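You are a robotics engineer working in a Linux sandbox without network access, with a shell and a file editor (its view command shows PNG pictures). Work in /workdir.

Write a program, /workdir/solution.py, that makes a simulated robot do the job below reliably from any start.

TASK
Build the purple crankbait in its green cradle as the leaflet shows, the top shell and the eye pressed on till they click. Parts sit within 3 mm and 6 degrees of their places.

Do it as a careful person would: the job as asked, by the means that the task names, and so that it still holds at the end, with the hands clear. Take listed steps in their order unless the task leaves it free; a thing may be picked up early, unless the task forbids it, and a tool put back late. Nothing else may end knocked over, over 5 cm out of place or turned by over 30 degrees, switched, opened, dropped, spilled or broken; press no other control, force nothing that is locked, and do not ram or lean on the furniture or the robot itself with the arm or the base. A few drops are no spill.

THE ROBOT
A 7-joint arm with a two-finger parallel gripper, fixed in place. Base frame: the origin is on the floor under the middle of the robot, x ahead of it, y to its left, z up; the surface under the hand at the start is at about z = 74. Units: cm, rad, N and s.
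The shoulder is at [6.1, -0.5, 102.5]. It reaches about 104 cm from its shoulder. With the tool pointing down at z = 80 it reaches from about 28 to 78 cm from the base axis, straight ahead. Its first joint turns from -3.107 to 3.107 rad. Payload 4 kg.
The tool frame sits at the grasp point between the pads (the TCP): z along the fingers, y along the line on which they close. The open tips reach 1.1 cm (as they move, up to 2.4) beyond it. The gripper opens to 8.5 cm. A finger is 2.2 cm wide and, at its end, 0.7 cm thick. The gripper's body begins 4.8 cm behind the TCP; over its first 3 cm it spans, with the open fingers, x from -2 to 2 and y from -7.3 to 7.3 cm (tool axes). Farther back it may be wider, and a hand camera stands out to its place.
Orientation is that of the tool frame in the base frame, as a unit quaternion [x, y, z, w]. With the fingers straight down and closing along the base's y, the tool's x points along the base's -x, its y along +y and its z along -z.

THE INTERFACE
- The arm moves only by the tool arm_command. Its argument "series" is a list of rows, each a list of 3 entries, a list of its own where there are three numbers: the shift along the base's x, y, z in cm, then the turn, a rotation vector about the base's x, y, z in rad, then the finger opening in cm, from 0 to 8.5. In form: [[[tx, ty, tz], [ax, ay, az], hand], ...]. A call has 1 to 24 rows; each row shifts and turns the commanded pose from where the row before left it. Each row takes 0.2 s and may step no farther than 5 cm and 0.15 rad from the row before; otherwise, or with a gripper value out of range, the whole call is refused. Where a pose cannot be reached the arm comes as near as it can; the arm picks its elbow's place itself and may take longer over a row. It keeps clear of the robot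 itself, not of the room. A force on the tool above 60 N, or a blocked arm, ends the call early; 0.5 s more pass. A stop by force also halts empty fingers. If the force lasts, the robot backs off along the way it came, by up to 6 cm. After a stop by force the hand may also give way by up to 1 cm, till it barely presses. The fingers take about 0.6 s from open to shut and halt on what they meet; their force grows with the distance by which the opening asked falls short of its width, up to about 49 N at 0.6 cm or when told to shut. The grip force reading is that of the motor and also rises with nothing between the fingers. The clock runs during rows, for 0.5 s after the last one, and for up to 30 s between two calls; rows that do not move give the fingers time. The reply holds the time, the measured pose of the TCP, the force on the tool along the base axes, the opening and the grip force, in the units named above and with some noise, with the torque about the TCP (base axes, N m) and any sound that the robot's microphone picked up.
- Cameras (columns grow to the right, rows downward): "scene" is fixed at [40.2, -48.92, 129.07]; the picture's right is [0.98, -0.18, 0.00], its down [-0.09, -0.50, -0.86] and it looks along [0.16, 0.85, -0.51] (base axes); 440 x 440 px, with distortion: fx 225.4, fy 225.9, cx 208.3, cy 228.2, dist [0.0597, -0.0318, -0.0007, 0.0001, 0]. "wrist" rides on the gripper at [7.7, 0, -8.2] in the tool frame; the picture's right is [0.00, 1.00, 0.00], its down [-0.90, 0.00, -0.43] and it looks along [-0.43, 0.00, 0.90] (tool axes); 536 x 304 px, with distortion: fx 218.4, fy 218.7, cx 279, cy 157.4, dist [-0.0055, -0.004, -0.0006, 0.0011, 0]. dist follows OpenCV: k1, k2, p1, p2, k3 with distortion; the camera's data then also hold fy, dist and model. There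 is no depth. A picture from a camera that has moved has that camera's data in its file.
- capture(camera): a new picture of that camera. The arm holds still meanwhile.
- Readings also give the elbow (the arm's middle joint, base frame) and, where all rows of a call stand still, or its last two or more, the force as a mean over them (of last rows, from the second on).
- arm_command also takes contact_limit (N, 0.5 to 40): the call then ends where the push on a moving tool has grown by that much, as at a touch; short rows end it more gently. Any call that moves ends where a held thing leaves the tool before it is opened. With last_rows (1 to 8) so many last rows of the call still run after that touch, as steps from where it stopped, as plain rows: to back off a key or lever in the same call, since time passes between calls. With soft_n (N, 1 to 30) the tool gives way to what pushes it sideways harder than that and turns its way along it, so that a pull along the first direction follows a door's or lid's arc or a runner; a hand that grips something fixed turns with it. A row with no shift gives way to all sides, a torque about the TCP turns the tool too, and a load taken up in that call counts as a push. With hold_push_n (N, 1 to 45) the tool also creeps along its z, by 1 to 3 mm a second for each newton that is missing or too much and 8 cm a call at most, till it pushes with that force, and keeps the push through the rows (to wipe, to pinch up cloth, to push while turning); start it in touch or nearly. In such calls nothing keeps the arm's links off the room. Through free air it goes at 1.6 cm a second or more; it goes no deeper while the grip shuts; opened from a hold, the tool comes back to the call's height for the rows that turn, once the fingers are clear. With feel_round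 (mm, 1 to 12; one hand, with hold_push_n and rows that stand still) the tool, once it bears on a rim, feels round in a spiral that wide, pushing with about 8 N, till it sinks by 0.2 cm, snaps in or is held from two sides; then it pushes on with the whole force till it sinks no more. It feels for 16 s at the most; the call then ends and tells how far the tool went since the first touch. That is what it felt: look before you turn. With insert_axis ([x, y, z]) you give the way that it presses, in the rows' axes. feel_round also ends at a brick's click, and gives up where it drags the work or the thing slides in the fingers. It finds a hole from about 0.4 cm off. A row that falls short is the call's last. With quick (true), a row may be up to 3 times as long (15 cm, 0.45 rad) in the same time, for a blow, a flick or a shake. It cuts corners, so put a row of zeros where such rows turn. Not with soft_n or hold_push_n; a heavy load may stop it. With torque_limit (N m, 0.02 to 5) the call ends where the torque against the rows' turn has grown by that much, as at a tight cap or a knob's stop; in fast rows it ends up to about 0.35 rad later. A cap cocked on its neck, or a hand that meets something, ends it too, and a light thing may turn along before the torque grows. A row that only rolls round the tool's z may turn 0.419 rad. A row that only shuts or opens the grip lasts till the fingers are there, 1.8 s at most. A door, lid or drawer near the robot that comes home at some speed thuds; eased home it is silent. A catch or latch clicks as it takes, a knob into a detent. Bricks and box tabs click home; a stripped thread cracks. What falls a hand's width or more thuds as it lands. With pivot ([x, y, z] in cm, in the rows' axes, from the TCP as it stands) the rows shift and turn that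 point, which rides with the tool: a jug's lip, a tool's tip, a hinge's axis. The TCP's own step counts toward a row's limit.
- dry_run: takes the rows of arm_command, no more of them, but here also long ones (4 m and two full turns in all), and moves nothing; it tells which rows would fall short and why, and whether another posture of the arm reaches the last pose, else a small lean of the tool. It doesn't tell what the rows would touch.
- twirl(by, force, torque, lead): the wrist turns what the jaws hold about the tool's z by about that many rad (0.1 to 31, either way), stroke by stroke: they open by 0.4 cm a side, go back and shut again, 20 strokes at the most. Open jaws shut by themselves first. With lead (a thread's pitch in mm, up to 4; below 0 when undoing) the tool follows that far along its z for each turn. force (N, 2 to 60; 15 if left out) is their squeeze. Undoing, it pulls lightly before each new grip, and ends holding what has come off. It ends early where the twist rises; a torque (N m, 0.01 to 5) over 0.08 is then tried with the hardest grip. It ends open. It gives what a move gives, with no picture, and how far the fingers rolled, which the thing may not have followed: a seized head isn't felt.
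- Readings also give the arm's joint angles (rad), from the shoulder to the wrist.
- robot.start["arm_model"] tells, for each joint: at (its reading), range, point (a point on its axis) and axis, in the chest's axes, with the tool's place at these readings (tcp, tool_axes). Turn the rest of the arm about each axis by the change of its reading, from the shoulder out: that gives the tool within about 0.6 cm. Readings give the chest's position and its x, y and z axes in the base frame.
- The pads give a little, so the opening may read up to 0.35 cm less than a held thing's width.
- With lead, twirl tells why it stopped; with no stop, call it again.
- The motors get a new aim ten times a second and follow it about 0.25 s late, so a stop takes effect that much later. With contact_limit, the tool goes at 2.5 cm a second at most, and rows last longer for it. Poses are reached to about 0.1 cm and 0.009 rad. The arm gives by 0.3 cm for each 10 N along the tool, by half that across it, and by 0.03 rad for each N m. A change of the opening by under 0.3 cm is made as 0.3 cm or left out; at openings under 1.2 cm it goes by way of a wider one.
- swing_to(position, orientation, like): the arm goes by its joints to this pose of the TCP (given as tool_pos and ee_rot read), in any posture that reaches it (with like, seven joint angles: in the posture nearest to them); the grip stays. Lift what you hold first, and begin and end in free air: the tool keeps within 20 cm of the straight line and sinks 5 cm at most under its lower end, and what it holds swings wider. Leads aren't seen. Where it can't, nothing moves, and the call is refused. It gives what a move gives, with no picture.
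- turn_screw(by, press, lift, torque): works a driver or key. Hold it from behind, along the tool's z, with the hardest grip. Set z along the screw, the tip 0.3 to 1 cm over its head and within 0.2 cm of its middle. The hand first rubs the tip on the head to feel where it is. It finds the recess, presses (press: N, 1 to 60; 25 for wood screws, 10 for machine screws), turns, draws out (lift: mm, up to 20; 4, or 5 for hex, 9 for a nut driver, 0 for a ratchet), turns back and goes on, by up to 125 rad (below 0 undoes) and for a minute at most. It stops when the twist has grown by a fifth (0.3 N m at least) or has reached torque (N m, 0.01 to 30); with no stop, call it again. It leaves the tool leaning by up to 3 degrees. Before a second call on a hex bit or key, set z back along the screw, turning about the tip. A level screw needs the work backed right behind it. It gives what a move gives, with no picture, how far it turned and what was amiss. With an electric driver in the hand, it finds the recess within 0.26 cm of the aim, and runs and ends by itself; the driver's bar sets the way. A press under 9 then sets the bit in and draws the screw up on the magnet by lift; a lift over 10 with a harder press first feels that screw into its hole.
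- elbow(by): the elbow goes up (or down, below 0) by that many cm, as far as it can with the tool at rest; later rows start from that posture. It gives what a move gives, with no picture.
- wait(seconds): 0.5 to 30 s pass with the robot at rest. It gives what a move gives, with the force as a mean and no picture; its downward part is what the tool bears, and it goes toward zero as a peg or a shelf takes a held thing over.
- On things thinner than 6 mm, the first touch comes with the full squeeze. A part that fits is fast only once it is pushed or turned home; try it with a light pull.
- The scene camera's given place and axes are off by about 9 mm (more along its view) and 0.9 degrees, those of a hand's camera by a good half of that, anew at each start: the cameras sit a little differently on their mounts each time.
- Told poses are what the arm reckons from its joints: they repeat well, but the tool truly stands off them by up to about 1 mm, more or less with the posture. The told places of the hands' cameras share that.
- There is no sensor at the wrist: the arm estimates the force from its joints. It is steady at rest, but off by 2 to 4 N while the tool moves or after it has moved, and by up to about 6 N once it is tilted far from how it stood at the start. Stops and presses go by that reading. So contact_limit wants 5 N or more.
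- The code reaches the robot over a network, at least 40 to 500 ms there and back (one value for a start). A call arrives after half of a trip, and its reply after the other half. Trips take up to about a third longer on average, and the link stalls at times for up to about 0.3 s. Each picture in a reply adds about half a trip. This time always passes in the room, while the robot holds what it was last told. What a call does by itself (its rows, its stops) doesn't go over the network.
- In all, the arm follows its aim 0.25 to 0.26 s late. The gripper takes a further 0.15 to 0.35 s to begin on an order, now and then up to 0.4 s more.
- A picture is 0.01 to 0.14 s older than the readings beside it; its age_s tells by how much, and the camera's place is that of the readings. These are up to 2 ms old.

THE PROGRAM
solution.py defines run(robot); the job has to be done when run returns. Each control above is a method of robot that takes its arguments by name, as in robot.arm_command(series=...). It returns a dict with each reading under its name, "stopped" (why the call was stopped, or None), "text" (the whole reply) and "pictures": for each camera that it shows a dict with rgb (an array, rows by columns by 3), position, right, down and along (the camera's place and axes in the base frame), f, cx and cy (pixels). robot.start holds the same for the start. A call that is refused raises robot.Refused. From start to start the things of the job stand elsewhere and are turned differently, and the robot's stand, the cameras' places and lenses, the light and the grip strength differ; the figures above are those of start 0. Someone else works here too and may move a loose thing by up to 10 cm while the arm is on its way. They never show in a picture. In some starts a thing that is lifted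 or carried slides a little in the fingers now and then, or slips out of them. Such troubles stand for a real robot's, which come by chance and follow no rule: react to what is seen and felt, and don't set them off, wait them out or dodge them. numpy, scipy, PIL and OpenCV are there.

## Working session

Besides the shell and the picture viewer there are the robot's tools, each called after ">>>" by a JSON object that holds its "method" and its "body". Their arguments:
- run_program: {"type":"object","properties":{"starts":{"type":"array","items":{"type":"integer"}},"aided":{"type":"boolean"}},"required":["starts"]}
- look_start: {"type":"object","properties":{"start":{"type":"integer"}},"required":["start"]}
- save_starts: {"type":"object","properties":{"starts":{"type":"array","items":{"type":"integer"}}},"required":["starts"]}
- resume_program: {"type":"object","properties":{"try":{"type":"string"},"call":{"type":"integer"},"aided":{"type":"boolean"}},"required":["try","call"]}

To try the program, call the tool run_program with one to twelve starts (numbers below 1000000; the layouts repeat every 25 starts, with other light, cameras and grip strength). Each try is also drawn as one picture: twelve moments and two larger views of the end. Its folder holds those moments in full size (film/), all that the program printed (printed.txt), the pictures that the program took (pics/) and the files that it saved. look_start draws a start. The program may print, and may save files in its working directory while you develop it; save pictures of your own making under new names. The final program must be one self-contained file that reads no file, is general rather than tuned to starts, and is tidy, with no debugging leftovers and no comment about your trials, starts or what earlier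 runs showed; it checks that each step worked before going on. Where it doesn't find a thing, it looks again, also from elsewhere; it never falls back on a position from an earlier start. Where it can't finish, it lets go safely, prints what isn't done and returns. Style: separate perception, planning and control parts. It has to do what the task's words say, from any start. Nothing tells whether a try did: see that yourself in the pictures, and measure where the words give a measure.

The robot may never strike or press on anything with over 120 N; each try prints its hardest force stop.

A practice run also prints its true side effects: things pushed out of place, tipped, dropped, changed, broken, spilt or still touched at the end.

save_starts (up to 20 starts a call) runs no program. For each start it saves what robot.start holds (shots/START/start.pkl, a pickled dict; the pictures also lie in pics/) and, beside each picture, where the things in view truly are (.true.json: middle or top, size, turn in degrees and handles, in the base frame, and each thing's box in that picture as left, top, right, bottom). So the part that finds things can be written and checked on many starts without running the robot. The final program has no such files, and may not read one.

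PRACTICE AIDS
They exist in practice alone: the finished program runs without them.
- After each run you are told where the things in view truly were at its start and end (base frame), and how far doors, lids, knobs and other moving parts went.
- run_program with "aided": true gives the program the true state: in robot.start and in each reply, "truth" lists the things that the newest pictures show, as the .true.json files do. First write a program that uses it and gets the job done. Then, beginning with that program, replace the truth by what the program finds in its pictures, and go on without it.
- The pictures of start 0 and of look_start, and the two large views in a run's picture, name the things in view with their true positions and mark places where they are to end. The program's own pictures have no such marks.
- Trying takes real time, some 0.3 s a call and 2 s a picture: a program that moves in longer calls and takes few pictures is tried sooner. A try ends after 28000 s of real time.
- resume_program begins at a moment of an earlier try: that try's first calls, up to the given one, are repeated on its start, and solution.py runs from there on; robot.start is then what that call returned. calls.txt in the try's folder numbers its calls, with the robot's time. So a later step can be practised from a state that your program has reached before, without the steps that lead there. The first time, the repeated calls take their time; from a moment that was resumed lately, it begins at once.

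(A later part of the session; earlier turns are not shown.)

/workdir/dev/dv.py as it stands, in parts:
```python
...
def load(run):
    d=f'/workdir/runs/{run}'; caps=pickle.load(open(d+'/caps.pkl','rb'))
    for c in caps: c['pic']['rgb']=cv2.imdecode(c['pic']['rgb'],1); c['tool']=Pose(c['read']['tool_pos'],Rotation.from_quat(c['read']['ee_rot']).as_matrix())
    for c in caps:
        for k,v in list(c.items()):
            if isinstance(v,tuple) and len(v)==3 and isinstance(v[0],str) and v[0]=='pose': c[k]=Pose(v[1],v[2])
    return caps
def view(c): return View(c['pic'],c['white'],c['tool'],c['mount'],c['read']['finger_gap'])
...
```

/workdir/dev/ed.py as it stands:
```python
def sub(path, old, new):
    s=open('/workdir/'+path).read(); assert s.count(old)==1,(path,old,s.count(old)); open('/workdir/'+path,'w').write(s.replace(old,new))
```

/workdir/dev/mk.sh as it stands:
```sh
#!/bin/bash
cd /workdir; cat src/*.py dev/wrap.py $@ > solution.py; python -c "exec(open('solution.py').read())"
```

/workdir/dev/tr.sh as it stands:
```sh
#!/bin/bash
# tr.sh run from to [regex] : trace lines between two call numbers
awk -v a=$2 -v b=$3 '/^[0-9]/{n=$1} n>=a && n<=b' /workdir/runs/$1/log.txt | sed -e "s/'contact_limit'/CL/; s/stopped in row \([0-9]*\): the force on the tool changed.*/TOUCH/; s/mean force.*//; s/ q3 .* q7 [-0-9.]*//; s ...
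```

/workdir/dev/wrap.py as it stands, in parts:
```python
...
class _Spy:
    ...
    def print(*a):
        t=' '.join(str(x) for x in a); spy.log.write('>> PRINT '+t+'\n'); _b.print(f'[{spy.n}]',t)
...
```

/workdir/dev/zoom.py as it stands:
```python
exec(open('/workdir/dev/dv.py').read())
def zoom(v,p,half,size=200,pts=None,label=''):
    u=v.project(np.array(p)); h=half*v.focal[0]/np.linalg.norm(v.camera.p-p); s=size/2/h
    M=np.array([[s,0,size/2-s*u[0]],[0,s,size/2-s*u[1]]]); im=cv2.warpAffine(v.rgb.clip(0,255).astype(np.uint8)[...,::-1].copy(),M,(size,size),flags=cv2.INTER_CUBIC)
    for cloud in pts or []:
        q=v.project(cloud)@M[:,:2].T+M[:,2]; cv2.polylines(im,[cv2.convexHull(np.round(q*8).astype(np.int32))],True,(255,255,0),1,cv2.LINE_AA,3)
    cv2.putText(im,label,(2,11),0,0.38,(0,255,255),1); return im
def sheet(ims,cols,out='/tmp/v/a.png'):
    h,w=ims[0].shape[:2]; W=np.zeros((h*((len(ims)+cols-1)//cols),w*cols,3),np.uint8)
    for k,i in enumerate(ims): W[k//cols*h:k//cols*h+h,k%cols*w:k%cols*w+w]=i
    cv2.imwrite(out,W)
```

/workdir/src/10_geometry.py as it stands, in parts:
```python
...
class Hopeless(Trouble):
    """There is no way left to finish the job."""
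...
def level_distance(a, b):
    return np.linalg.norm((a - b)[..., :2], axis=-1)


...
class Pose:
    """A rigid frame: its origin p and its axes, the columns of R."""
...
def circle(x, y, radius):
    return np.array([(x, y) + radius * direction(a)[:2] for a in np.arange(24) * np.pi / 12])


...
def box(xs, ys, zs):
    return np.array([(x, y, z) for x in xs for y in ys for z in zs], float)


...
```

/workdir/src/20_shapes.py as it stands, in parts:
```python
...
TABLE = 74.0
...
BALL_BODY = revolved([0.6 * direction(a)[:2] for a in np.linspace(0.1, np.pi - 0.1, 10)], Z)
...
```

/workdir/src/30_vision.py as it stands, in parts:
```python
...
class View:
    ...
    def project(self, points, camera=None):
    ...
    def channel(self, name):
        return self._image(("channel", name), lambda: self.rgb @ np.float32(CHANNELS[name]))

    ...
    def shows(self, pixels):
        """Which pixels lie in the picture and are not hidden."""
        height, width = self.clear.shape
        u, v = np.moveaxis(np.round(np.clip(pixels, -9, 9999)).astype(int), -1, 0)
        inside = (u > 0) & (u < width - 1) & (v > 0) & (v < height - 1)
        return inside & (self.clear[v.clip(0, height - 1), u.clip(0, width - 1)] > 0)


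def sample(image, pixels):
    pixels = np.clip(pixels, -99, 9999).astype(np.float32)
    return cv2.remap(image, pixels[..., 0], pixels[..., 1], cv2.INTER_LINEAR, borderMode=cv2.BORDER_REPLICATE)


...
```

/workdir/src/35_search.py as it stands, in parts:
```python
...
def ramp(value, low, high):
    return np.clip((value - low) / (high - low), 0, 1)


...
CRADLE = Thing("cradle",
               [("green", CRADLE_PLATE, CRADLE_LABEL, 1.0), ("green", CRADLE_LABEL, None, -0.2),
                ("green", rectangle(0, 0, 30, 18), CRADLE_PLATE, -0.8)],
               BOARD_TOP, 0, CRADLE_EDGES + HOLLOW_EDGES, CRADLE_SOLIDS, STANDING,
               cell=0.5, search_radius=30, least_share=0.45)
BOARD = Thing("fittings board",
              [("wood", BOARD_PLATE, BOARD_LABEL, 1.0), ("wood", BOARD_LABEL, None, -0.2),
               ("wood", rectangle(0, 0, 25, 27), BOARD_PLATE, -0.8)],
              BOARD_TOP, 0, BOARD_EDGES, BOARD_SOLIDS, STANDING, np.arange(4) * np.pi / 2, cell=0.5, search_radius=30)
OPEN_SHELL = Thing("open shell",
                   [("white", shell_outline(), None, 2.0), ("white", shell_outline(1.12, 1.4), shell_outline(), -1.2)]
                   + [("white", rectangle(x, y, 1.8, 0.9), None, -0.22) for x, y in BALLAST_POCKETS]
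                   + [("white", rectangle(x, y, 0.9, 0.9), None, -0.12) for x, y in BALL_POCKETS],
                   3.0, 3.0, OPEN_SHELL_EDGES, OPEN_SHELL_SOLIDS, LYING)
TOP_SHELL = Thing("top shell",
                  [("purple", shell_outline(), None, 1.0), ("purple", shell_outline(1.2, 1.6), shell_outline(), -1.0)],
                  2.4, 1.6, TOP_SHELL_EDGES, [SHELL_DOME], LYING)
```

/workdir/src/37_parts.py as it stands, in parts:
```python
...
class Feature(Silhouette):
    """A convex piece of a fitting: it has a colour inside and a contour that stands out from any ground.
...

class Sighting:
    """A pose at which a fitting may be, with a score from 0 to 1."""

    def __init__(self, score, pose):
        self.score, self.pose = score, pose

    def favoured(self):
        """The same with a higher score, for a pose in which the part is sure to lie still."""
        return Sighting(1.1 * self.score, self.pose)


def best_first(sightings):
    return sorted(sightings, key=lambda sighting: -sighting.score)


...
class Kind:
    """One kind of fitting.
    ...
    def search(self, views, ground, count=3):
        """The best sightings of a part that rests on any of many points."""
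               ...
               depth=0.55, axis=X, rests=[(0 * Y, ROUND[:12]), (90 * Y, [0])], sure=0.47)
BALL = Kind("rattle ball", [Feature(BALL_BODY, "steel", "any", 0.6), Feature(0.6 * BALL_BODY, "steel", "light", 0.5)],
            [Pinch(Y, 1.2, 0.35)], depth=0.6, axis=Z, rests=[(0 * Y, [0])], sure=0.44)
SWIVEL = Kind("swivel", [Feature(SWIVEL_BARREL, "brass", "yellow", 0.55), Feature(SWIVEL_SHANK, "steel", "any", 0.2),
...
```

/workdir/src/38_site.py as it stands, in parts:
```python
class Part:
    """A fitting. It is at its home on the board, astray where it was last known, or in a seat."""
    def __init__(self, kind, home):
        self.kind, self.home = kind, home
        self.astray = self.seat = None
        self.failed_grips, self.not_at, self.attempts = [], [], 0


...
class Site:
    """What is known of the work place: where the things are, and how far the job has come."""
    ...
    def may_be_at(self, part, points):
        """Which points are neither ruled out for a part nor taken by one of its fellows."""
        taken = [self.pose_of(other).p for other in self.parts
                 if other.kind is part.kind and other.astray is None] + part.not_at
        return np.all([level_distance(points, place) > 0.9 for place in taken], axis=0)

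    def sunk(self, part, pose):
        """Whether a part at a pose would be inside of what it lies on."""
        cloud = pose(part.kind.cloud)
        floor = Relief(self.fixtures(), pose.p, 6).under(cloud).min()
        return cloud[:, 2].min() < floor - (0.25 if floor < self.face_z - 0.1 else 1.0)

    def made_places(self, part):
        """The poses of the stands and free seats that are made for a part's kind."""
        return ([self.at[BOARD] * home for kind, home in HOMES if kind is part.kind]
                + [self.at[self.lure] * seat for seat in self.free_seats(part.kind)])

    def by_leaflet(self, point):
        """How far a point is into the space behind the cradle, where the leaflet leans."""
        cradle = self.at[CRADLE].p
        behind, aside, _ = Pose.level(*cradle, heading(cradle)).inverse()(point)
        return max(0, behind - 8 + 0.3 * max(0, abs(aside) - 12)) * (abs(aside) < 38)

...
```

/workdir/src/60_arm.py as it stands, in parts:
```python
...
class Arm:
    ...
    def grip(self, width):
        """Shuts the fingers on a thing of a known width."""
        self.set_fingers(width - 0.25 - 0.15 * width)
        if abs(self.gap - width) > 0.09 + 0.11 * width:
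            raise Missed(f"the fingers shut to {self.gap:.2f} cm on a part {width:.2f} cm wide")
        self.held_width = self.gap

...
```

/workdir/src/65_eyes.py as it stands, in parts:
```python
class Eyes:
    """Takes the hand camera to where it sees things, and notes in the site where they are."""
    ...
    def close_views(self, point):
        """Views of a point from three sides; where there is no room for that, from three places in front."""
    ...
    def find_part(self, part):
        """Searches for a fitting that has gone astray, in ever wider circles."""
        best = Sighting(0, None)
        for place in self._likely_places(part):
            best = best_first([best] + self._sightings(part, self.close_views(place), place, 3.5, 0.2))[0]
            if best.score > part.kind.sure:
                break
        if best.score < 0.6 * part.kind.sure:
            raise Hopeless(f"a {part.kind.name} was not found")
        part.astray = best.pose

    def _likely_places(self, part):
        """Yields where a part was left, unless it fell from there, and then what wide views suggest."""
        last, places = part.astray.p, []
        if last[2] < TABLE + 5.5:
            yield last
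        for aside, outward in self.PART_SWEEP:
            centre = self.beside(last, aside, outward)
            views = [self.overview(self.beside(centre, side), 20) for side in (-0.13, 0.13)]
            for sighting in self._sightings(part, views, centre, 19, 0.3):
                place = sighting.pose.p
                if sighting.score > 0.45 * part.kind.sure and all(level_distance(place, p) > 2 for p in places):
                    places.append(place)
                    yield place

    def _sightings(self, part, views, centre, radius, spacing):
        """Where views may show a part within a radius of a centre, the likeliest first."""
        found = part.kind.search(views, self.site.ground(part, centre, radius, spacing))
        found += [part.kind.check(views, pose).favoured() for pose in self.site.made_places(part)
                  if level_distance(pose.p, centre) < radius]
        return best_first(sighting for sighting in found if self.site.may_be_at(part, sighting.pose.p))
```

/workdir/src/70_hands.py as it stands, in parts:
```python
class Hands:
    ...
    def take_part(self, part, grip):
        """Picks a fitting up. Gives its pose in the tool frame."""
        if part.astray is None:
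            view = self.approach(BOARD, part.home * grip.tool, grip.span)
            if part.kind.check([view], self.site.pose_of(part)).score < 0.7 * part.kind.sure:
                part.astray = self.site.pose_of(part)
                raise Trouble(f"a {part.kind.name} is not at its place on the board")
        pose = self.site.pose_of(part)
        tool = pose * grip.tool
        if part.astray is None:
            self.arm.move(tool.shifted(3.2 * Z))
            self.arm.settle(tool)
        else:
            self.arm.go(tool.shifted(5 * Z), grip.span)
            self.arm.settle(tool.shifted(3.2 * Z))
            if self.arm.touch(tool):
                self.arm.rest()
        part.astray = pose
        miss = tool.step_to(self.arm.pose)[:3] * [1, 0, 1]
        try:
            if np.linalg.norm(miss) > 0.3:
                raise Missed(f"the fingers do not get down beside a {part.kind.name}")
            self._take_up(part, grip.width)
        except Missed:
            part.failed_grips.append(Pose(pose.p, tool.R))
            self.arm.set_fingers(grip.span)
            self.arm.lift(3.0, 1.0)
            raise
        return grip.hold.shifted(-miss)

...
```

```bash
cd /workdir && dev/tr.sh 026_start18 181 470 "3.50, 0.20|feel|PRINT|sits_in|found_in_seat.*=" 330 | sed 's/_sightings([^=]*=/sight/; s/ y[-0-9]* p[-0-9]* r[-0-9]*)/)/g' | cut -c1-120 | head -40; for a in "026_start18 208" "026_start18 298" "026_start18 335" "026_start17 577" "026_start17 594" "026_start19 699"; do set -- $a; dev/tr.sh $1 $2 $2 "3.50, 0.20" 300 | sed 's/_sightings([^=]*=/sight/'; done
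```

```text
PRINT Trouble: the part slipped out of the fingers
sight S(0.49 [63.22 7.77 77.2 ]) S(0.41 [61.25 7.79 77.18]) S(0.32 [59.96 8.62 77.39]) 
feel([63.21 7.8 77.16]) = 0.02 
sits_in(rattle ball, [0.6 1.1 0. ]) = False 
feel([63.21 7.8 77.16]) = 0.03 
sight S(0.38 [61.25 7.8 77.17]) S(0.31 [60. 8.61 77.34]) S(0.24 [60.16 8.68 77.76]) 
sight S(0.44 [69.27 1.49 75.38]) S(0.37 [69.2 1.39 75.76]) S(0.20 [70.17 -1.13 74.6 ]) 
found_in_seat(rattle ball@[58.12 7.51 81.09]) = False [3.3s]
PRINT Trouble: the fingers shut to 0.75 cm on a part 1.20 cm wide
sight S(0.45 [69.28 1.48 75.39]) S(0.40 [69.21 1.41 75.76]) S(0.19 [70.23 -1.01 74.6 ]) 
found_in_seat(rattle ball@[69.27 1.49 75.38]) = False 
PRINT Trouble: the fingers shut to 0.80 cm on a part 1.20 cm wide
sight S(0.43 [69.26 1.5 75.36]) S(0.38 [69.19 1.41 75.76]) S(0.19 [67.55 -1.08 74.6 ]) 
sight S(0.44 [69.28 1.47 75.33]) S(0.37 [69.21 1.38 75.76]) S(0.20 [70.12 -1.14 74.6 ]) 
sight S(0.50 [61.19 7.76 77.17]) S(0.38 [58.4 7.91 77.92]) S(0.37 [58.42 7.89 77.76]) 
feel([61.24 7.87 77.16]) = 0.03 
sits_in(rattle ball, [-1.4 1.2 0. ]) = False 
feel([61.24 7.87 77.16]) = 0.01 
sight S(0.37 [58.45 7.95 77.96]) S(0.37 [59.38 7.6 77.17]) S(0.34 [58.47 7.93 77.76]) 
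sight S(0.44 [69.25 1.49 75.35]) S(0.39 [69.17 1.41 75.76]) S(0.19 [70.19 -1.12 74.6 ]) 
sight S(0.35 [55.63 5.21 77.41]) S(0.33 [57.03 4.86 77.76]) S(0.33 [56.98 4.82 77.54]) 
sight S(0.25 [39.67 4.68 74.29]) S(0.25 [42.03 4.16 74.35]) S(0.23 [41.99 4.15 74.6 ]) 
sight S(0.25 [42.13 4.14 74.32]) S(0.25 [39.73 4.69 74.26]) S(0.24 [42.12 4.15 74.6 ]) 
sight S(0.33 [49.15 24.24 74.95]) S(0.29 [48.1 27.52 75.08]) S(0.28 [49.05 24.35 74.6 ]) 
sight S(0.33 [46.33 31.84 74.91]) S(0.32 [46.3 31.76 74.6 ]) S(0.18 [44. 31.31 74.6 ]) 
sight S(0.19 [39.16 21.38 74.6 ]) S(0.19 [38.85 19.92 74.6 ]) S(0.18 [36.23 18.37 74.6 ]) 
sight S(0.37 [60.1 0.97 75.37]) S(0.30 [60.04 1.15 75.76]) S(0.27 [60.83 4.38 77.43]) 
sight S(0.35 [ 50.86 -24.67 75.56]) S(0.31 [ 50.83 -24.56 75.88]) S(0.23 [ 48.04 -25.38 74.6 ]) 
PRINT Trouble: the arm fell short of a pose
PRINT Trouble: the arm fell short of a pose
sight S(0.37 [58.44 7.92 77.96]) S(0.35 [59.38 7.58 77.18]) S(0.30 [58.45 7.89 77.76]) 
sight S(0.45 [58.41 7.93 77.99]) S(0.37 [58.44 7.9 77.76]) S(0.31 [59.32 7.6 77.16]) 
found_in_seat(rattle ball@[61.19 7.76 77.17]) = False [1.9s]
sight S(0.49 [63.22 7.77 77.2 ] y2 p0 r0) S(0.41 [61.25 7.79 77.18] y1 p-0 r0) S(0.32 [59.96 8.62 77.39] y-15 p2 r-1) 
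sight S(0.43 [69.26 1.5 75.36] y-10 p1 r1) S(0.38 [69.19 1.41 75.76] y-4 p0 r0) S(0.19 [67.55 -1.08 74.6 ] y4 p0 r0) 
sight S(0.37 [58.45 7.95 77.96] y-17 p1 r-4) S(0.37 [59.38 7.6 77.17] y4 p0 r-0) S(0.34 [58.47 7.93 77.76] y-7 p0 r0) 
sight S(0.46 [ 28.99 -62.07 77.16] y-88 p0 r0) S(0.36 [ 28.88 -59.06 77.95] y11 p4 r7) S(0.32 [ 28.9 -59.08 77.77] y1 p0 r0) 
sight S(0.38 [ 28.88 -59.04 77.97] y18 p-0 r3) S(0.33 [ 28.8 -59.03 77.77] y10 p0 r0) S(0.31 [ 29.01 -60.14 77.16] y-87 p0 r-0) 
sight S(0.68 [ 38.92 -56.91 74.5 ] y179 p-0 r180) S(0.62 [ 38.91 -56.9 74.48] y179 p-1 r179) S(0.56 [ 38.9 -56.9 74.25] y-2 p-0 r1) 
```

```bash
cd /workdir && cat > dev/t12.py <<'E'
exec(open('/workdir/dev/zoom.py').read())
ims=[]; rng=np.random.default_rng(1)
for d in sorted(glob.glob('/workdir/runs/022_*')+glob.glob('/workdir/runs/026_*')):
    caps=load(d.split('/')[-1]); a=[];b=[];e=[]
    for c in caps:
        if c.get('mount') is None or 'ball' not in c['tag']: continue
        v=view(c)
        for t in c['truth'] or []:
            p=np.array(t['centre'])
            if t['name']=='rattle ball' and np.linalg.norm(v.camera.p-p)<22 and v.shows(v.project(p+box((-.8,.8),(-.8,.8),(0,)))).all(): (a if p[2]>77 else b).append((v,p))
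        if 'bring' in c['tag'] and not e: e.append((v,c['open shell'](np.array([0.6,1.1,0]))))
    for L in (a,b,e):
        if L: v,p=L[rng.integers(len(L))]; ims.append(zoom(v,p,1.1,110,label=d[-7:]))
sheet(ims,12)
E
python dev/t12.py
```

```text
(no output)
```

View /tmp/v/a.png

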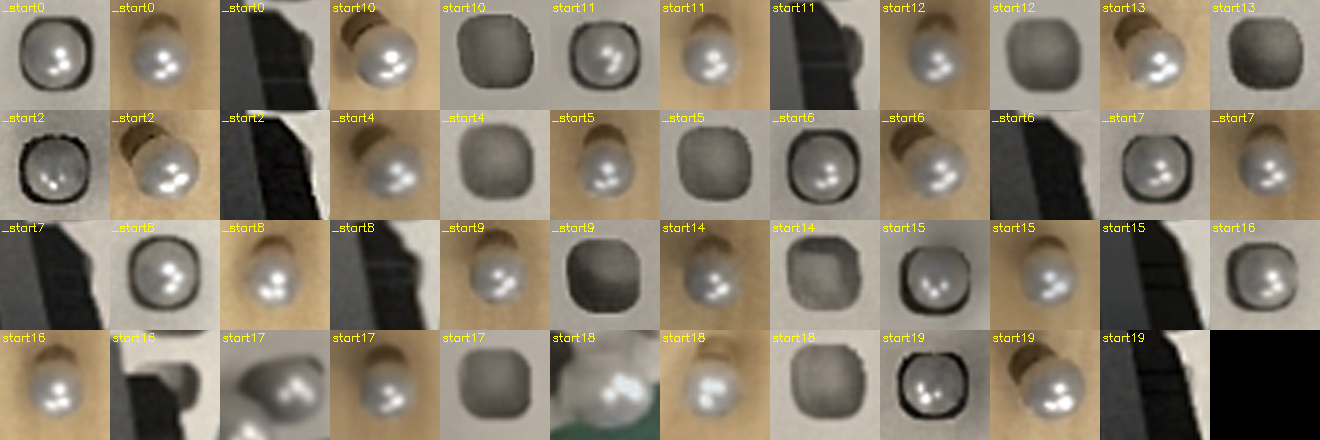

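```bash
cd /workdir && python - <<'E'
import sys; sys.path.insert(0,'dev')
from ed import sub
sub('src/37_parts.py','''class Sighting:''','''class ShinyBall(Feature):
    """A ball that is told from round hollows and print by the glint near its middle."""

    def coloured(self, view, origins, axes):
        colour, shown = super().coloured(view, origins, axes)
        size = self.cloud.max() * view.focal[0] / ((origins - view.camera.p) @ view.camera.R[:, 2])
        middle, rim = (sample(view.channel("light"), view.project(origins)[:, None] + size[:, None, None] * spots)
                       for spots in (np.r_[circle(0, 0, 0.15)[::6], circle(0, 0, 0.4)[::3]], circle(0, 0, 0.8)[::2]))
        glint = (middle.max(1) + 10) / (np.quantile(rim, 0.75, axis=1) + 10)
        return colour * (0.4 + 0.6 * ramp(glint, 1.08, 1.3)), shown


class Sighting:''')
sub('src/37_parts.py','''BALL = Kind("rattle ball", [Feature(BALL_BODY, "steel", "any", 0.6), Feature(0.6 * BALL_BODY, "steel", "light", 0.5)],''',
'''BALL = Kind("rattle ball", [ShinyBall(BALL_BODY, "steel", "any", 0.6), Feature(0.6 * BALL_BODY, "steel", "light", 0.5)],''')
sub('src/65_eyes.py','''        return best_first(sighting for sighting in found if self.site.may_be_at(part, sighting.pose.p))''',
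'''        return best_first(sighting for sighting in found
                          if self.site.may_be_at(part, sighting.pose.p) and not self.site.sunk(part, sighting.pose))''')
E
cat > dev/t13.py <<'E'
# replay ball sightings with the present code
exec(open('/workdir/dev/dv.py').read())
import re
res={}
for d in sorted(sum([glob.glob('/workdir/runs/'+a) for a in sys.argv[1:]],[])):
    txt=open(d+'/log.txt').read()
    if '_sightings(rattle' not in txt: continue
    caps=load(d.split('/')[-1]); k=0; seen=set()
    for l in txt.split('\n'):
        m=re.match(r'\d+ capture #(\d+)',l)
        if m: k=int(m[1])
        m=re.search(r'_sightings\(rattle ball@.*\., \[(.*?)\], ([\d.]+), ([\d.]+)\) = ',l)
        if not m: continue
        centre=np.array(m[1].split(),float); rad=float(m[2]); key=(rad,tuple(np.round(centre[:2]/2)))
        if key in seen: continue
        seen.add(key); cs=caps[k-(2 if rad<5 else 1):k+1]; c=cs[-1]
        site=Site(); site.at={t:c[t.name] for t in (CRADLE,BOARD,OPEN_SHELL,TOP_SHELL)}; site.face_z=c['open shell'].p[2]
        T=[np.array(t['centre']) for c in cs for t in c['truth'] if t['name']=='rattle ball']
        balls=[p for p in site.parts if p.kind is BALL]; part=Part(BALL,balls[0].home); part.astray=Pose(centre)
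        for b in balls: b.astray=Pose((0,0,0))
        made=[p.p for p in site.made_places(part)]; part.not_at=[np.zeros(3)]+[t for t in T if min(np.linalg.norm(t-m) for m in made)<.4]
        T=[t for t in T if min(np.linalg.norm(t-m) for m in made)>=.4 and level_distance(t,centre)<rad]
        e=Eyes.__new__(Eyes); e.site=site
        S=e._sightings(part,[view(c) for c in cs],centre,rad,float(m[3]))
        true=[s.score for s in S if any(np.linalg.norm(s.pose.p-t)<1 for t in T)]; false=[s.score for s in S if not any(np.linalg.norm(s.pose.p-t)<1 for t in T)]
        if T: res.setdefault((rad,'true'),[]).append('%.2f'%max(true+[0]))
        res.setdefault((rad,'false'),[]).append('%.2f'%max(false+[0]))
for k,v in sorted(res.items()): print(k,' '.join(sorted(v)))
E
python dev/t13.py '022_*' '025_*' '026_*'
```

```text
(3.5, 'false') 0.00 0.00 0.07 0.08 0.08 0.08 0.08 0.10 0.10 0.10 0.13 0.13 0.13 0.15 0.16 0.17 0.18 0.18 0.18 0.28 0.29 0.32 0.33 0.34
(3.5, 'true') 0.36 0.37 0.39 0.46 0.56 0.59 0.59 0.61 0.63 0.65 0.78
(19.0, 'false') 0.18 0.21 0.21 0.22 0.23 0.23 0.24 0.27 0.27 0.27 0.28 0.29 0.30 0.31 0.36 0.38 0.45 0.45
(19.0, 'true') 0.00 0.00 0.42 0.45 0.46 0.48 0.48 0.65 0.65 0.67 0.69 0.69 0.69 0.88
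```

```bash
cd /workdir && python - <<'E'
import sys; sys.path.insert(0,'dev')
from ed import sub
sub('src/37_parts.py','rests=[(0 * Y, [0])], sure=0.44)','rests=[(0 * Y, [0])], sure=0.42)')
sub('src/65_eyes.py','''        for place in self._likely_places(part):
            best = best_first([best] + self._sightings(part, self.close_views(place), place, 3.5, 0.2))[0]
            if best.score > part.kind.sure:
                break
        if best.score < 0.6 * part.kind.sure:
            raise Hopeless(f"a {part.kind.name} was not found")
''','''        for count, place in enumerate(self._likely_places(part)):
            best = best_first([best] + self._sightings(part, self.close_views(place), place, 4.5, 0.2))[0]
            if best.score > part.kind.sure * (1 if count < 4 else 0.82):
                break
        if best.score < 0.6 * part.kind.sure:
            part.not_at, part.vain_searches = [], part.vain_searches + 1
            raise (Trouble if part.vain_searches < 2 else Hopeless)(f"a {part.kind.name} was not found")
''')
sub('src/65_eyes.py','''        """Yields where a part was left, unless it fell from there, and then what wide views suggest."""
        last, places = part.astray.p, []
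        if last[2] < TABLE + 5.5:
            yield last
''','''        """Yields where a part was left, then what wide views suggest, and the lure, on which they show little."""
        last, places = np.r_[part.astray.p[:2], min(part.astray.p[2], TABLE + 4)], []
        yield last
''')
sub('src/65_eyes.py','''                    places.append(place)
                    yield place
''','''                    places.append(place)
                    yield place
            if aside == outward == 0:
                yield from self.site.at[OPEN_SHELL](box((-6, 0, 6), (0,), (0,)))
''')
sub('src/38_site.py','''        self.failed_grips, self.not_at, self.attempts = [], [], 0
''','''        self.failed_grips, self.not_at = [], []
        self.attempts = self.vain_searches = 0

    def note_miss(self, place, axes):
        """Notes a grip that failed. A place where that happens again and again is ruled out."""
        self.failed_grips.append(Pose(place, axes))
        if sum(level_distance(place, grip.p) < 0.4 for grip in self.failed_grips) % 3 == 0:
            self.not_at.append(place)
''')
sub('src/70_hands.py','part.failed_grips.append(Pose(pose.p, tool.R))','part.note_miss(pose.p, tool.R)')
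sub('src/38_site.py','''    def sunk(self, part, pose):
        """Whether a part at a pose would be inside of what it lies on."""
''','''    def sunk(self, part, pose):
        """Whether a part at a pose would be inside of what it lies on, or of the leaflet."""
''')
sub('src/38_site.py','''        return cloud[:, 2].min() < floor - (0.25 if floor < self.face_z - 0.1 else 1.0)''',
'''        return cloud[:, 2].min() < floor - (0.25 if floor < self.face_z - 0.1 else 1.0) or self.by_leaflet(pose.p) > 17''')
E
dev/mk.sh dev/o_drop.py
```

```text
(no output)
```

>>> {"method": "run_program", "body": {"starts": [14,17,18,20,21,22,23,24], "aided": true}}

```text
start 14: the program ran to its end; ended at 1339 s after 811 calls; force stops 0; side effects: none; picture: runs/027_start14/film.png
truly, at the start (base frame, cm): lure cradle middle [62.2, -0.4, 75.2], turned -77.0 degrees; open lure shell middle [51.5, 37.8, 76.1], turned -111.0 degrees; rattle ball middle [48.7, -23.6, 76.5], turned 0.0 degrees; rattle ball middle [48.6, -28.6, 76.5], turned 0.0 degrees; rattle ball middle [48.6, -33.6, 76.5], turned 0.0 degrees; lead ballast middle [60.9, -23.7, 76.7], turned 0.0 degrees; lead ballast middle [60.8, -28.7, 76.7], turned 0.0 degrees; brass swivel middle [54.2, -23.7, 76.5], turned 0.0 degrees; brass swivel middle [54.2, -28.7, 76.5], turned 0.0 degrees; brass swivel middle [54.1, -33.7, 76.5], turned 0.0 degrees; diving lip middle [62.0, -35.2, 77.2], turned 0.0 degrees; top lure shell middle [65.4, 28.3, 76.5], turned -94.0 degrees; crankbait eye middle [50.8, -37.6, 76.3], turned -90.0 degrees; shell board middle [60.4, 28.6, 75.3], turned -94.0 degrees; crankbait leaflet middle [83.6, 0.4, 87.3], turned -90.0 degrees
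truly, at the end (base frame, cm): lure cradle middle [62.2, -0.4, 75.2], turned -77.0 degrees; open lure shell middle [62.4, -0.4, 76.7], turned -78.0 degrees; brass swivel middle [60.9, 7.7, 77.2], turned 102.0 degrees; brass swivel middle [59.9, 0.2, 77.2], turned -167.0 degrees; brass swivel middle [64.1, -8.3, 77.2], turned -77.0 degrees; diving lip middle [57.8, 6.7, 77.2], turned 148.0 degrees; top lure shell middle [62.4, -0.4, 77.9], turned -78.0 degrees; crankbait eye middle [61.3, 5.7, 78.6], turned -1.0 degrees; crankbait leaflet middle [83.6, 0.4, 87.3], turned -90.0 degrees; shell board middle [60.4, 28.6, 75.3], turned -94.0 degrees; fittings board middle [55.9, -29.6, 75.2], turned -90.0 degrees
[38] DROP open shell [62.1 13.4 83.5]
[40] Trouble: the part slipped out of the fingers
[122] DROP ballast [62.1 -6.1 83.5]
[124] Trouble: the part slipped out of the fingers
[232] DROP rattle ball [ 56.8 -17.1  83.6]
[234] Trouble: the part slipped out of the fingers
[423] DROP diving lip [ 63.9 -13.   83.5]
[425] Trouble: the part slipped out of the fingers
[461] Trouble: the fingers shut to 4.97 cm on a part 6.08 cm wide
[495] Trouble: the fingers shut to 4.97 cm on a part 6.08 cm wide
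[526] Trouble: the fingers shut to 3.96 cm on a part 4.91 cm wide
[642] DROP top shell [65.6 31.  83.5]
[644] Trouble: the part slipped out of the fingers
[716] DROP eye [ 61.2 -12.3  84. ]
[718] Trouble: the part slipped out of the fingers
[811] The crankbait is built.

start 17: the program ran to its end; ended at 1781 s after 1038 calls; force stops 0; side effects: none; picture: runs/027_start17/film.png
truly, at the start (base frame, cm): lure cradle middle [27.9, -61.4, 75.2], turned -88.0 degrees; open lure shell middle [58.6, -50.7, 76.4], turned 141.0 degrees; lead ballast middle [14.4, -68.2, 76.7], turned -93.0 degrees; lead ballast middle [9.4, -68.0, 76.7], turned -93.0 degrees; brass swivel middle [4.7, -61.1, 76.5], turned -93.0 degrees; diving lip middle [2.8, -68.9, 77.2], turned -93.0 degrees; top lure shell middle [59.2, -66.4, 76.5], turned -174.0 degrees
truly, at the end (base frame, cm): lure cradle middle [27.9, -61.4, 75.2], turned -88.0 degrees; open lure shell middle [28.0, -61.5, 76.7], turned -87.0 degrees; brass swivel middle [27.8, -53.3, 77.2], turned 92.0 degrees; brass swivel middle [25.7, -60.5, 77.2], turned -178.0 degrees; diving lip middle [24.7, -53.7, 77.2], turned 138.0 degrees; top lure shell middle [28.0, -61.5, 77.9], turned -87.0 degrees; crankbait eye middle [27.9, -55.3, 78.6], turned -22.0 degrees; fittings board middle [8.6, -63.0, 75.2], turned 177.0 degrees; crankbait leaflet middle [34.0, -86.5, 87.3], turned 180.0 degrees; shell board middle [56.5, -60.4, 75.3], turned -173.0 degrees
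[90] DROP ballast [ 26.8 -61.6  83.6]
[92] Trouble: the part slipped out of the fingers
[143] Trouble: the fingers shut to 0.64 cm on a part 1.10 cm wide
[218] DROP rattle ball [ 29.  -59.9  81.9]
[220] Trouble: the part slipped out of the fingers
[320] DROP swivel [ 27.4 -60.4  83.5]
[322] Trouble: the part slipped out of the fingers
[358] Trouble: the part slipped out of the fingers
[427] DROP swivel [ 22.6 -66.5  83.5]
[429] Trouble: the part slipped out of the fingers
[464] Trouble: the fingers do not get down beside a swivel
[498] Trouble: the fingers do not get down beside a swivel
[532] Trouble: the fingers shut to 0.60 cm on a part 0.90 cm wide
[646] Trouble: a swivel was not found
[675] Trouble: the fingers do not get down beside a swivel
[764] DROP diving lip [ 10.6 -65.3  83.5]
[766] Trouble: the part slipped out of the fingers
[830] DROP top shell [ 57.1 -47.4  83.6]
[832] Trouble: the part slipped out of the fingers
[896] DROP eye [  2.8 -57.6  83.5]
[898] Trouble: the part slipped out of the fingers
[1038] The crankbait is built.

start 18: the program ran to its end; ended at 2182 s after 1039 calls; force stops 1, the hardest at 72 N; side effects: none; picture: runs/027_start18/film.png
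truly, at the start (base frame, cm): lure cradle middle [62.5, 6.5, 75.2], turned 2.0 degrees; open lure shell middle [50.2, 22.6, 76.1], turned -162.0 degrees; rattle ball middle [54.0, -14.7, 76.5], turned -1.0 degrees; rattle ball middle [53.9, -19.7, 76.5], turned -1.0 degrees; rattle ball middle [53.7, -24.7, 76.5], turned -1.0 degrees; lead ballast middle [66.2, -15.0, 76.7], turned -1.0 degrees; lead ballast middle [66.1, -20.0, 76.7], turned -1.0 degrees; brass swivel middle [59.5, -14.9, 76.5], turned -1.0 degrees; brass swivel middle [59.4, -19.9, 76.5], turned -1.0 degrees; brass swivel middle [59.3, -24.9, 76.5], turned -1.0 degrees; diving lip middle [67.1, -26.6, 77.2], turned -1.0 degrees; top lure shell middle [61.9, 33.4, 76.5], turned -69.0 degrees; crankbait eye middle [55.8, -28.8, 76.3], turned -91.0 degrees; fittings board middle [61.0, -20.9, 75.2], turned -91.0 degrees
truly, at the end (base frame, cm): lure cradle middle [62.5, 6.5, 75.2], turned 2.0 degrees; open lure shell middle [62.6, 6.5, 76.7], turned 1.0 degrees; rattle ball middle [55.2, 19.4, 74.6], turned 30.0 degrees; lead ballast middle [59.2, 5.1, 77.2], turned 1.0 degrees; lead ballast middle [59.0, 7.9, 77.7], turned 5.0 degrees; brass swivel middle [59.5, -14.9, 76.5], turned -1.0 degrees; brass swivel middle [59.4, -19.9, 76.5], turned -1.0 degrees; brass swivel middle [59.3, -24.9, 76.5], turned -1.0 degrees; diving lip middle [67.1, -26.6, 77.2], turned -1.0 degrees; top lure shell middle [61.9, 33.4, 76.5], turned -69.0 degrees; crankbait eye middle [55.8, -28.8, 76.3], turned -91.0 degrees; shell board middle [57.2, 31.6, 75.3], turned -69.0 degrees; fittings board middle [61.0, -20.9, 75.2], turned -91.0 degrees; crankbait leaflet middle [90.4, 1.5, 87.3], turned -90.0 degrees
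[96] DROP ballast [63.   5.4 83.5]
[98] Trouble: the part slipped out of the fingers
[138] Trouble: a ballast lies where it cannot be gripped
[175] DROP rattle ball [58.2  6.8 83.5]
[177] Trouble: the part slipped out of the fingers
[221] Trouble: the fingers do not get down beside a rattle ball
[253] Trouble: the fingers do not get down beside a rattle ball
[283] Trouble: the fingers do not get down beside a rattle ball
[416] Trouble: the fingers do not get down beside a rattle ball
[445] Trouble: the fingers do not get down beside a rattle ball
[540] Trouble: the arm fell short of a pose
[586] Trouble: the fingers do not get down beside a rattle ball
[615] Trouble: the fingers do not get down beside a rattle ball
[649] Trouble: the fingers do not get down beside a rattle ball
[827] Trouble: a move was stopped: stopped in row 3: the force on the tool passed its limit at 72 N (the readings are from after the stop); the commanded pose is now the measured one
[953] Trouble: the fingers shut to 2.15 cm on a part 1.20 cm wide
[1038] Trouble: a rattle ball cannot be brought into its seat
[1039] Not done: one rattle ball is not in its seat; one rattle ball is not in its seat; one rattle ball is not in its seat; one swivel is not in its seat; one swivel is not in its seat; one swivel is not in its seat; one diving lip is not in its seat; one eye is not in its seat; the top shell is not pressed on; the eye is not pressed in.

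start 20: the program ran to its end; ended at 1315 s after 777 calls; force stops 0; side effects: none; picture: runs/027_start20/film.png
truly, at the start (base frame, cm): lure cradle middle [38.8, -47.9, 75.2], turned 166.0 degrees; open lure shell middle [56.0, -16.3, 76.1], turned -20.0 degrees; rattle ball middle [18.7, -56.4, 76.5], turned -42.0 degrees; rattle ball middle [15.3, -60.1, 76.5], turned -42.0 degrees; rattle ball middle [11.9, -63.8, 76.5], turned -42.0 degrees; lead ballast middle [27.7, -64.6, 76.7], turned -42.0 degrees; lead ballast middle [24.3, -68.3, 76.7], turned -42.0 degrees; brass swivel middle [22.8, -60.1, 76.5], turned -42.0 degrees; brass swivel middle [19.4, -63.8, 76.5], turned -42.0 degrees; brass swivel middle [16.0, -67.5, 76.5], turned -42.0 degrees; diving lip middle [20.8, -73.9, 77.2], turned -42.0 degrees; top lure shell middle [62.0, -31.7, 76.5], turned -143.0 degrees; crankbait eye middle [10.9, -68.2, 76.3], turned -132.0 degrees; fittings board middle [19.9, -65.7, 75.2], turned -132.0 degrees
truly, at the end (base frame, cm): lure cradle middle [38.8, -47.9, 75.2], turned 166.0 degrees; open lure shell middle [39.0, -48.0, 76.7], turned 166.0 degrees; rattle ball middle [42.1, -49.9, 77.2], turned -15.0 degrees; rattle ball middle [40.1, -49.5, 77.2], turned -15.0 degrees; rattle ball middle [38.2, -48.8, 77.2], turned 79.0 degrees; lead ballast middle [42.7, -47.6, 77.2], turned 166.0 degrees; lead ballast middle [38.1, -46.5, 77.2], turned -14.0 degrees; brass swivel middle [47.0, -50.2, 77.2], turned -15.0 degrees; brass swivel middle [26.6, -57.0, 74.4], turned 161.0 degrees; brass swivel middle [16.0, -67.5, 76.5], turned -42.0 degrees; diving lip middle [20.8, -73.9, 77.2], turned -42.0 degrees; top lure shell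 middle [62.0, -31.7, 76.5], turned -143.0 degrees; fittings board middle [20.0, -65.7, 75.2], turned -132.0 degrees; crankbait leaflet middle [60.8, -68.3, 87.3], turned -137.0 degrees
[38] DROP open shell [ 51.5 -32.3  83.6]
[40] Trouble: the part slipped out of the fingers
[100] DROP ballast [ 38.9 -52.   83.5]
[102] Trouble: the part slipped out of the fingers
[188] DROP ballast [ 28.  -63.8  83.5]
[190] Trouble: the part slipped out of the fingers
[224] Trouble: the part slipped out of the fingers
[356] DROP rattle ball [ 27.3 -56.7  83.5]
[358] Trouble: the part slipped out of the fingers
[416] DROP swivel [ 22.  -59.5  83.5]
[418] Trouble: the part slipped out of the fingers
[491] DROP swivel [ 29.7 -57.1  83.4]
[493] Trouble: the part slipped out of the fingers
[516] Trouble: a swivel lies where it cannot be gripped
[536] Trouble: a swivel lies where it cannot be gripped
[556] Trouble: a swivel lies where it cannot be gripped
[576] Trouble: a swivel lies where it cannot be gripped
[596] Trouble: a swivel lies where it cannot be gripped
[616] Trouble: a swivel lies where it cannot be gripped
[636] Trouble: a swivel lies where it cannot be gripped
[656] Trouble: a swivel lies where it cannot be gripped
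[676] Trouble: a swivel lies where it cannot be gripped
[696] Trouble: a swivel lies where it cannot be gripped
[716] Trouble: a swivel lies where it cannot be gripped
[736] Trouble: a swivel lies where it cannot be gripped
[756] Trouble: a swivel lies where it cannot be gripped
[776] Trouble: a swivel cannot be brought into its seat
[777] Not done: one swivel is not in its seat; one swivel is not in its seat; one diving lip is not in its seat; one eye is not in its seat; the top shell is not pressed on; the eye is not pressed in.

start 21: the program ran to its end; ended at 1873 s after 1042 calls; force stops 0; side effects: none; picture: runs/027_start21/film.png
truly, at the start (base frame, cm): lure cradle middle [55.7, -4.8, 75.2], turned -116.0 degrees; open lure shell middle [58.2, 24.1, 76.7], turned -93.0 degrees; rattle ball middle [47.7, -28.6, 76.5], turned 8.0 degrees; rattle ball middle [48.4, -33.5, 76.5], turned 8.0 degrees; rattle ball middle [49.2, -38.5, 76.5], turned 8.0 degrees; lead ballast middle [59.8, -26.8, 76.7], turned 8.0 degrees; lead ballast middle [60.5, -31.7, 76.7], turned 8.0 degrees; brass swivel middle [53.2, -27.8, 76.5], turned 8.0 degrees; brass swivel middle [53.9, -32.7, 76.5], turned 8.0 degrees; brass swivel middle [54.6, -37.7, 76.5], turned 8.0 degrees; diving lip middle [62.6, -38.0, 77.2], turned 8.0 degrees; top lure shell middle [67.7, 23.6, 76.5], turned -93.0 degrees; crankbait eye middle [51.9, -42.1, 76.3], turned -82.0 degrees; shell board middle [62.7, 23.9, 75.3], turned -93.0 degrees
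truly, at the end (base frame, cm): lure cradle middle [55.7, -4.8, 75.2], turned -116.0 degrees; open lure shell middle [55.8, -4.9, 76.7], turned -117.0 degrees; brass swivel middle [59.7, 2.4, 77.2], turned 65.0 degrees; brass swivel middle [54.3, -2.9, 77.2], turned 152.0 degrees; diving lip middle [56.8, 3.5, 77.2], turned 109.0 degrees; top lure shell middle [55.8, -4.9, 77.9], turned -117.0 degrees; crankbait eye middle [58.8, 0.6, 78.6], turned 76.0 degrees; shell board middle [62.7, 23.9, 75.3], turned -93.0 degrees; crankbait leaflet middle [85.3, -13.0, 87.3], turned -94.0 degrees; fittings board middle [55.7, -33.2, 75.2], turned -79.0 degrees
[72] DROP ballast [56.8 -5.1 83.5]
[74] Trouble: the part slipped out of the fingers
[145] DROP ballast [ 55.9 -10.9  83.5]
[147] Trouble: the part slipped out of the fingers
[293] DROP swivel [ 52.2 -27.8  83.5]
[295] Trouble: the part slipped out of the fingers
[372] DROP swivel [ 53.  -32.8  80.2]
[374] Trouble: the part slipped out of the fingers
[495] DROP diving lip [61.9 -7.1 83.6]
[497] Trouble: the part slipped out of the fingers
[576] DROP top shell [55.1  2.1 83.5]
[578] Trouble: the part slipped out of the fingers
[735] DROP eye [ 58.8 -24.3  83.8]
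[737] Trouble: the part slipped out of the fingers
[1042] The crankbait is built.

start 22: the program ran to its end; ended at 3816 s after 2037 calls; force stops 0; side effects: none; picture: runs/027_start22/film.png
truly, at the start (base frame, cm): lure cradle middle [60.1, 0.8, 75.2], turned -23.0 degrees; open lure shell middle [51.8, 42.6, 76.1], turned -144.0 degrees; rattle ball middle [51.9, -18.7, 76.5], turned -3.0 degrees; rattle ball middle [51.6, -23.7, 76.5], turned -3.0 degrees; rattle ball middle [51.4, -28.7, 76.5], turned -3.0 degrees; lead ballast middle [64.0, -19.3, 76.7], turned -3.0 degrees; lead ballast middle [63.8, -24.3, 76.7], turned -3.0 degrees; brass swivel middle [57.4, -19.0, 76.5], turned -3.0 degrees; brass swivel middle [57.1, -24.0, 76.5], turned -3.0 degrees; brass swivel middle [56.9, -29.0, 76.5], turned -3.0 degrees; diving lip middle [64.7, -30.9, 77.2], turned -3.0 degrees; top lure shell middle [47.8, 27.0, 75.9], turned 164.0 degrees; crankbait eye middle [53.4, -32.8, 76.3], turned -93.0 degrees; fittings board middle [58.8, -25.1, 75.2], turned -93.0 degrees
truly, at the end (base frame, cm): lure cradle middle [60.1, 0.8, 75.2], turned -23.0 degrees; open lure shell middle [60.2, 0.8, 76.7], turned -23.0 degrees; rattle ball middle [57.6, 3.1, 77.2], turned 60.0 degrees; rattle ball middle [59.4, 2.4, 77.2], turned -22.0 degrees; rattle ball middle [61.2, 1.6, 77.2], turned -100.0 degrees; lead ballast middle [56.4, 0.9, 77.2], turned -23.0 degrees; lead ballast middle [61.0, -0.7, 77.2], turned -23.0 degrees; brass swivel middle [52.7, 4.1, 77.2], turned 158.0 degrees; brass swivel middle [58.3, -0.9, 77.2], turned -113.0 degrees; diving lip middle [51.7, 1.2, 77.2], turned -159.0 degrees; top lure shell middle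 [36.5, 13.7, 74.7], turned 67.0 degrees; crankbait eye middle [53.3, -32.8, 76.3], turned -93.0 degrees; fittings board middle [58.6, -25.1, 75.2], turned -93.0 degrees
[69] DROP ballast [ 63.6 -17.3  83.5]
[71] Trouble: the part slipped out of the fingers
[153] DROP ballast [60.  -0.9 83.5]
[155] Trouble: the part slipped out of the fingers
[195] DROP rattle ball [ 54.5 -11.6  83.5]
[197] Trouble: the part slipped out of the fingers
[279] DROP rattle ball [60.  -3.7 83.5]
[281] Trouble: the part slipped out of the fingers
[376] DROP swivel [ 57.3 -20.5  83.5]
[378] Trouble: the part slipped out of the fingers
[408] Trouble: the fingers do not get down beside a swivel
[533] DROP diving lip [57.4 -6.7 83.5]
[535] Trouble: the part slipped out of the fingers
[634] DROP top shell [53.8  8.1 83.6]
[636] Trouble: the part slipped out of the fingers
[882] Trouble: a swivel lies where it cannot be gripped
[1018] Trouble: a swivel lies where it cannot be gripped
[1138] Trouble: a swivel lies where it cannot be gripped
[1266] Trouble: a swivel lies where it cannot be gripped
[1402] Trouble: a swivel lies where it cannot be gripped
[1538] Trouble: a swivel lies where it cannot be gripped
[1795] Trouble: the top shell is not where it was
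[1813] Trouble: the top shell was not found
[1829] Trouble: the top shell was not found
[1845] Trouble: the top shell was not found
[1861] Trouble: the top shell was not found
[1877] Trouble: the top shell was not found
[1893] Trouble: the top shell was not found
[1909] Trouble: the top shell was not found
[1925] Trouble: the top shell was not found
[1941] Trouble: the top shell was not found
[1957] Trouble: the top shell was not found
[1973] Trouble: the top shell was not found
[1989] Trouble: the top shell was not found
[2005] Trouble: the top shell was not found
[2021] Trouble: the top shell was not found
[2037] Trouble: the top shell was not found
[2037] Not done: one eye is not in its seat; the top shell is not pressed on; the eye is not pressed in.

start 23: the program ran to its end; ended at 863 s after 428 calls; force stops 0; side effects: none; picture: runs/027_start23/film.png
truly, at the start (base frame, cm): lure cradle middle [41.3, -48.3, 75.2], turned -33.0 degrees; open lure shell middle [68.5, -17.2, 76.5], turned -16.0 degrees; lead ballast middle [31.9, -61.8, 76.7], turned -26.0 degrees; lead ballast middle [29.7, -66.3, 76.7], turned -26.0 degrees; brass swivel middle [25.9, -58.9, 76.5], turned -26.0 degrees; brass swivel middle [23.7, -63.4, 76.5], turned -26.0 degrees; brass swivel middle [21.5, -67.8, 76.5], turned -26.0 degrees; diving lip middle [27.9, -72.7, 77.2], turned -26.0 degrees; top lure shell middle [69.7, -31.7, 76.5], turned -153.0 degrees; crankbait eye middle [16.7, -70.0, 76.3], turned -116.0 degrees; shell board middle [67.4, -27.3, 75.3], turned -153.0 degrees
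truly, at the end (base frame, cm): lure cradle middle [41.3, -48.3, 75.2], turned -33.0 degrees; open lure shell middle [41.4, -48.4, 76.8], turned -33.0 degrees; rattle ball middle [20.9, -56.4, 76.5], turned -26.0 degrees; rattle ball middle [18.7, -60.9, 76.5], turned -26.0 degrees; lead ballast middle [32.1, -56.4, 74.5], turned -63.0 degrees; lead ballast middle [29.7, -66.3, 76.7], turned -26.0 degrees; brass swivel middle [25.9, -58.9, 76.5], turned -26.0 degrees; brass swivel middle [23.7, -63.4, 76.5], turned -26.0 degrees; brass swivel middle [21.5, -67.9, 76.5], turned -26.0 degrees; diving lip middle [27.9, -72.7, 77.2], turned -26.0 degrees; top lure shell middle [69.7, -31.7, 76.5], turned -153.0 degrees; crankbait eye middle [16.7, -70.0, 76.3], turned -116.0 degrees; fittings board middle [24.7, -65.0, 75.2], turned -116.0 degrees; crankbait leaflet middle [73.8, -59.2, 87.3], turned -131.0 degrees
[36] DROP open shell [ 65.9 -15.9  83.5]
[38] Trouble: the part slipped out of the fingers
[100] DROP ballast [ 35.8 -51.9  83.6]
[102] Trouble: the part slipped out of the fingers
[137] Trouble: a ballast lies where it cannot be gripped
[157] Trouble: a ballast lies where it cannot be gripped
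[192] Trouble: the fingers do not get down beside a ballast
[213] Trouble: a ballast lies where it cannot be gripped
[233] Trouble: a ballast lies where it cannot be gripped
[253] Trouble: a ballast lies where it cannot be gripped
[273] Trouble: a ballast lies where it cannot be gripped
[293] Trouble: a ballast lies where it cannot be gripped
[313] Trouble: a ballast lies where it cannot be gripped
[346] Trouble: the fingers do not get down beside a ballast
[367] Trouble: a ballast lies where it cannot be gripped
[387] Trouble: a ballast lies where it cannot be gripped
[407] Trouble: a ballast lies where it cannot be gripped
[427] Trouble: a ballast cannot be brought into its seat
[428] Not done: one ballast is not in its seat; one ballast is not in its seat; one rattle ball is not in its seat; one rattle ball is not in its seat; one rattle ball is not in its seat; one swivel is not in its seat; one swivel is not in its seat; one swivel is not in its seat; one diving lip is not in its seat; one eye is not in its seat; the top shell is not pressed on; the eye is not pressed in.

start 24: the program ran to its end; ended at 1569 s after 944 calls; force stops 0; side effects: none; picture: runs/027_start24/film.png
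truly, at the start (base frame, cm): lure cradle middle [59.4, 17.1, 75.2], turned 36.0 degrees; open lure shell middle [47.1, 42.1, 76.5], turned 135.0 degrees; rattle ball middle [58.5, -4.1, 76.5], turned -2.0 degrees; rattle ball middle [58.3, -9.1, 76.5], turned -2.0 degrees; rattle ball middle [58.1, -14.1, 76.5], turned -2.0 degrees; brass swivel middle [63.8, -9.3, 76.5], turned -2.0 degrees; brass swivel middle [63.7, -14.3, 76.5], turned -2.0 degrees; diving lip middle [71.5, -16.1, 77.2], turned -2.0 degrees; top lure shell middle [59.1, 46.5, 76.5], turned -86.0 degrees; crankbait eye middle [60.2, -18.2, 76.3], turned -92.0 degrees; fittings board middle [65.5, -10.4, 75.2], turned -92.0 degrees; shell board middle [55.8, 43.1, 75.3], turned -80.0 degrees
truly, at the end (base frame, cm): lure cradle middle [59.4, 17.1, 75.2], turned 36.0 degrees; open lure shell middle [59.6, 17.2, 76.7], turned 36.0 degrees; brass swivel middle [52.7, 12.5, 77.2], turned -145.0 degrees; brass swivel middle [60.0, 14.7, 77.2], turned -53.0 degrees; brass swivel middle [66.2, 21.9, 77.2], turned 37.0 degrees; diving lip middle [54.8, 10.2, 77.2], turned -101.0 degrees; top lure shell middle [59.6, 17.2, 77.9], turned 36.0 degrees; crankbait eye middle [54.5, 13.7, 78.6], turned -87.0 degrees; fittings board middle [65.4, -10.4, 75.2], turned -92.0 degrees; shell board middle [55.8, 43.1, 75.3], turned -80.0 degrees; crankbait leaflet middle [89.8, 19.5, 87.3], turned -92.0 degrees
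[38] DROP open shell [55.5 15.8 83.6]
[40] Trouble: the part slipped out of the fingers
[100] DROP ballast [65.9  3.4 83.5]
[102] Trouble: the part slipped out of the fingers
[161] DROP ballast [64.2 10.4 83.5]
[163] Trouble: the part slipped out of the fingers
[217] DROP rattle ball [58.5 -0.5 83.6]
[219] Trouble: the part slipped out of the fingers
[301] DROP rattle ball [ 58.7 -12.4  83.5]
[303] Trouble: the part slipped out of the fingers
[363] DROP swivel [60.4  3.2 83.5]
[365] Trouble: the part slipped out of the fingers
[442] DROP swivel [62.9 -9.3 83.4]
[444] Trouble: the part slipped out of the fingers
[511] DROP swivel [64.8 -7.3 83.6]
[513] Trouble: the part slipped out of the fingers
[611] DROP diving lip [69.5 -9.5 83.5]
[613] Trouble: the part slipped out of the fingers
[703] DROP top shell [58.2 39.8 83.4]
[705] Trouble: the part slipped out of the fingers
[786] DROP eye [55.1 10.1 84.3]
[788] Trouble: the part slipped out of the fingers
[944] The crankbait is built.
```

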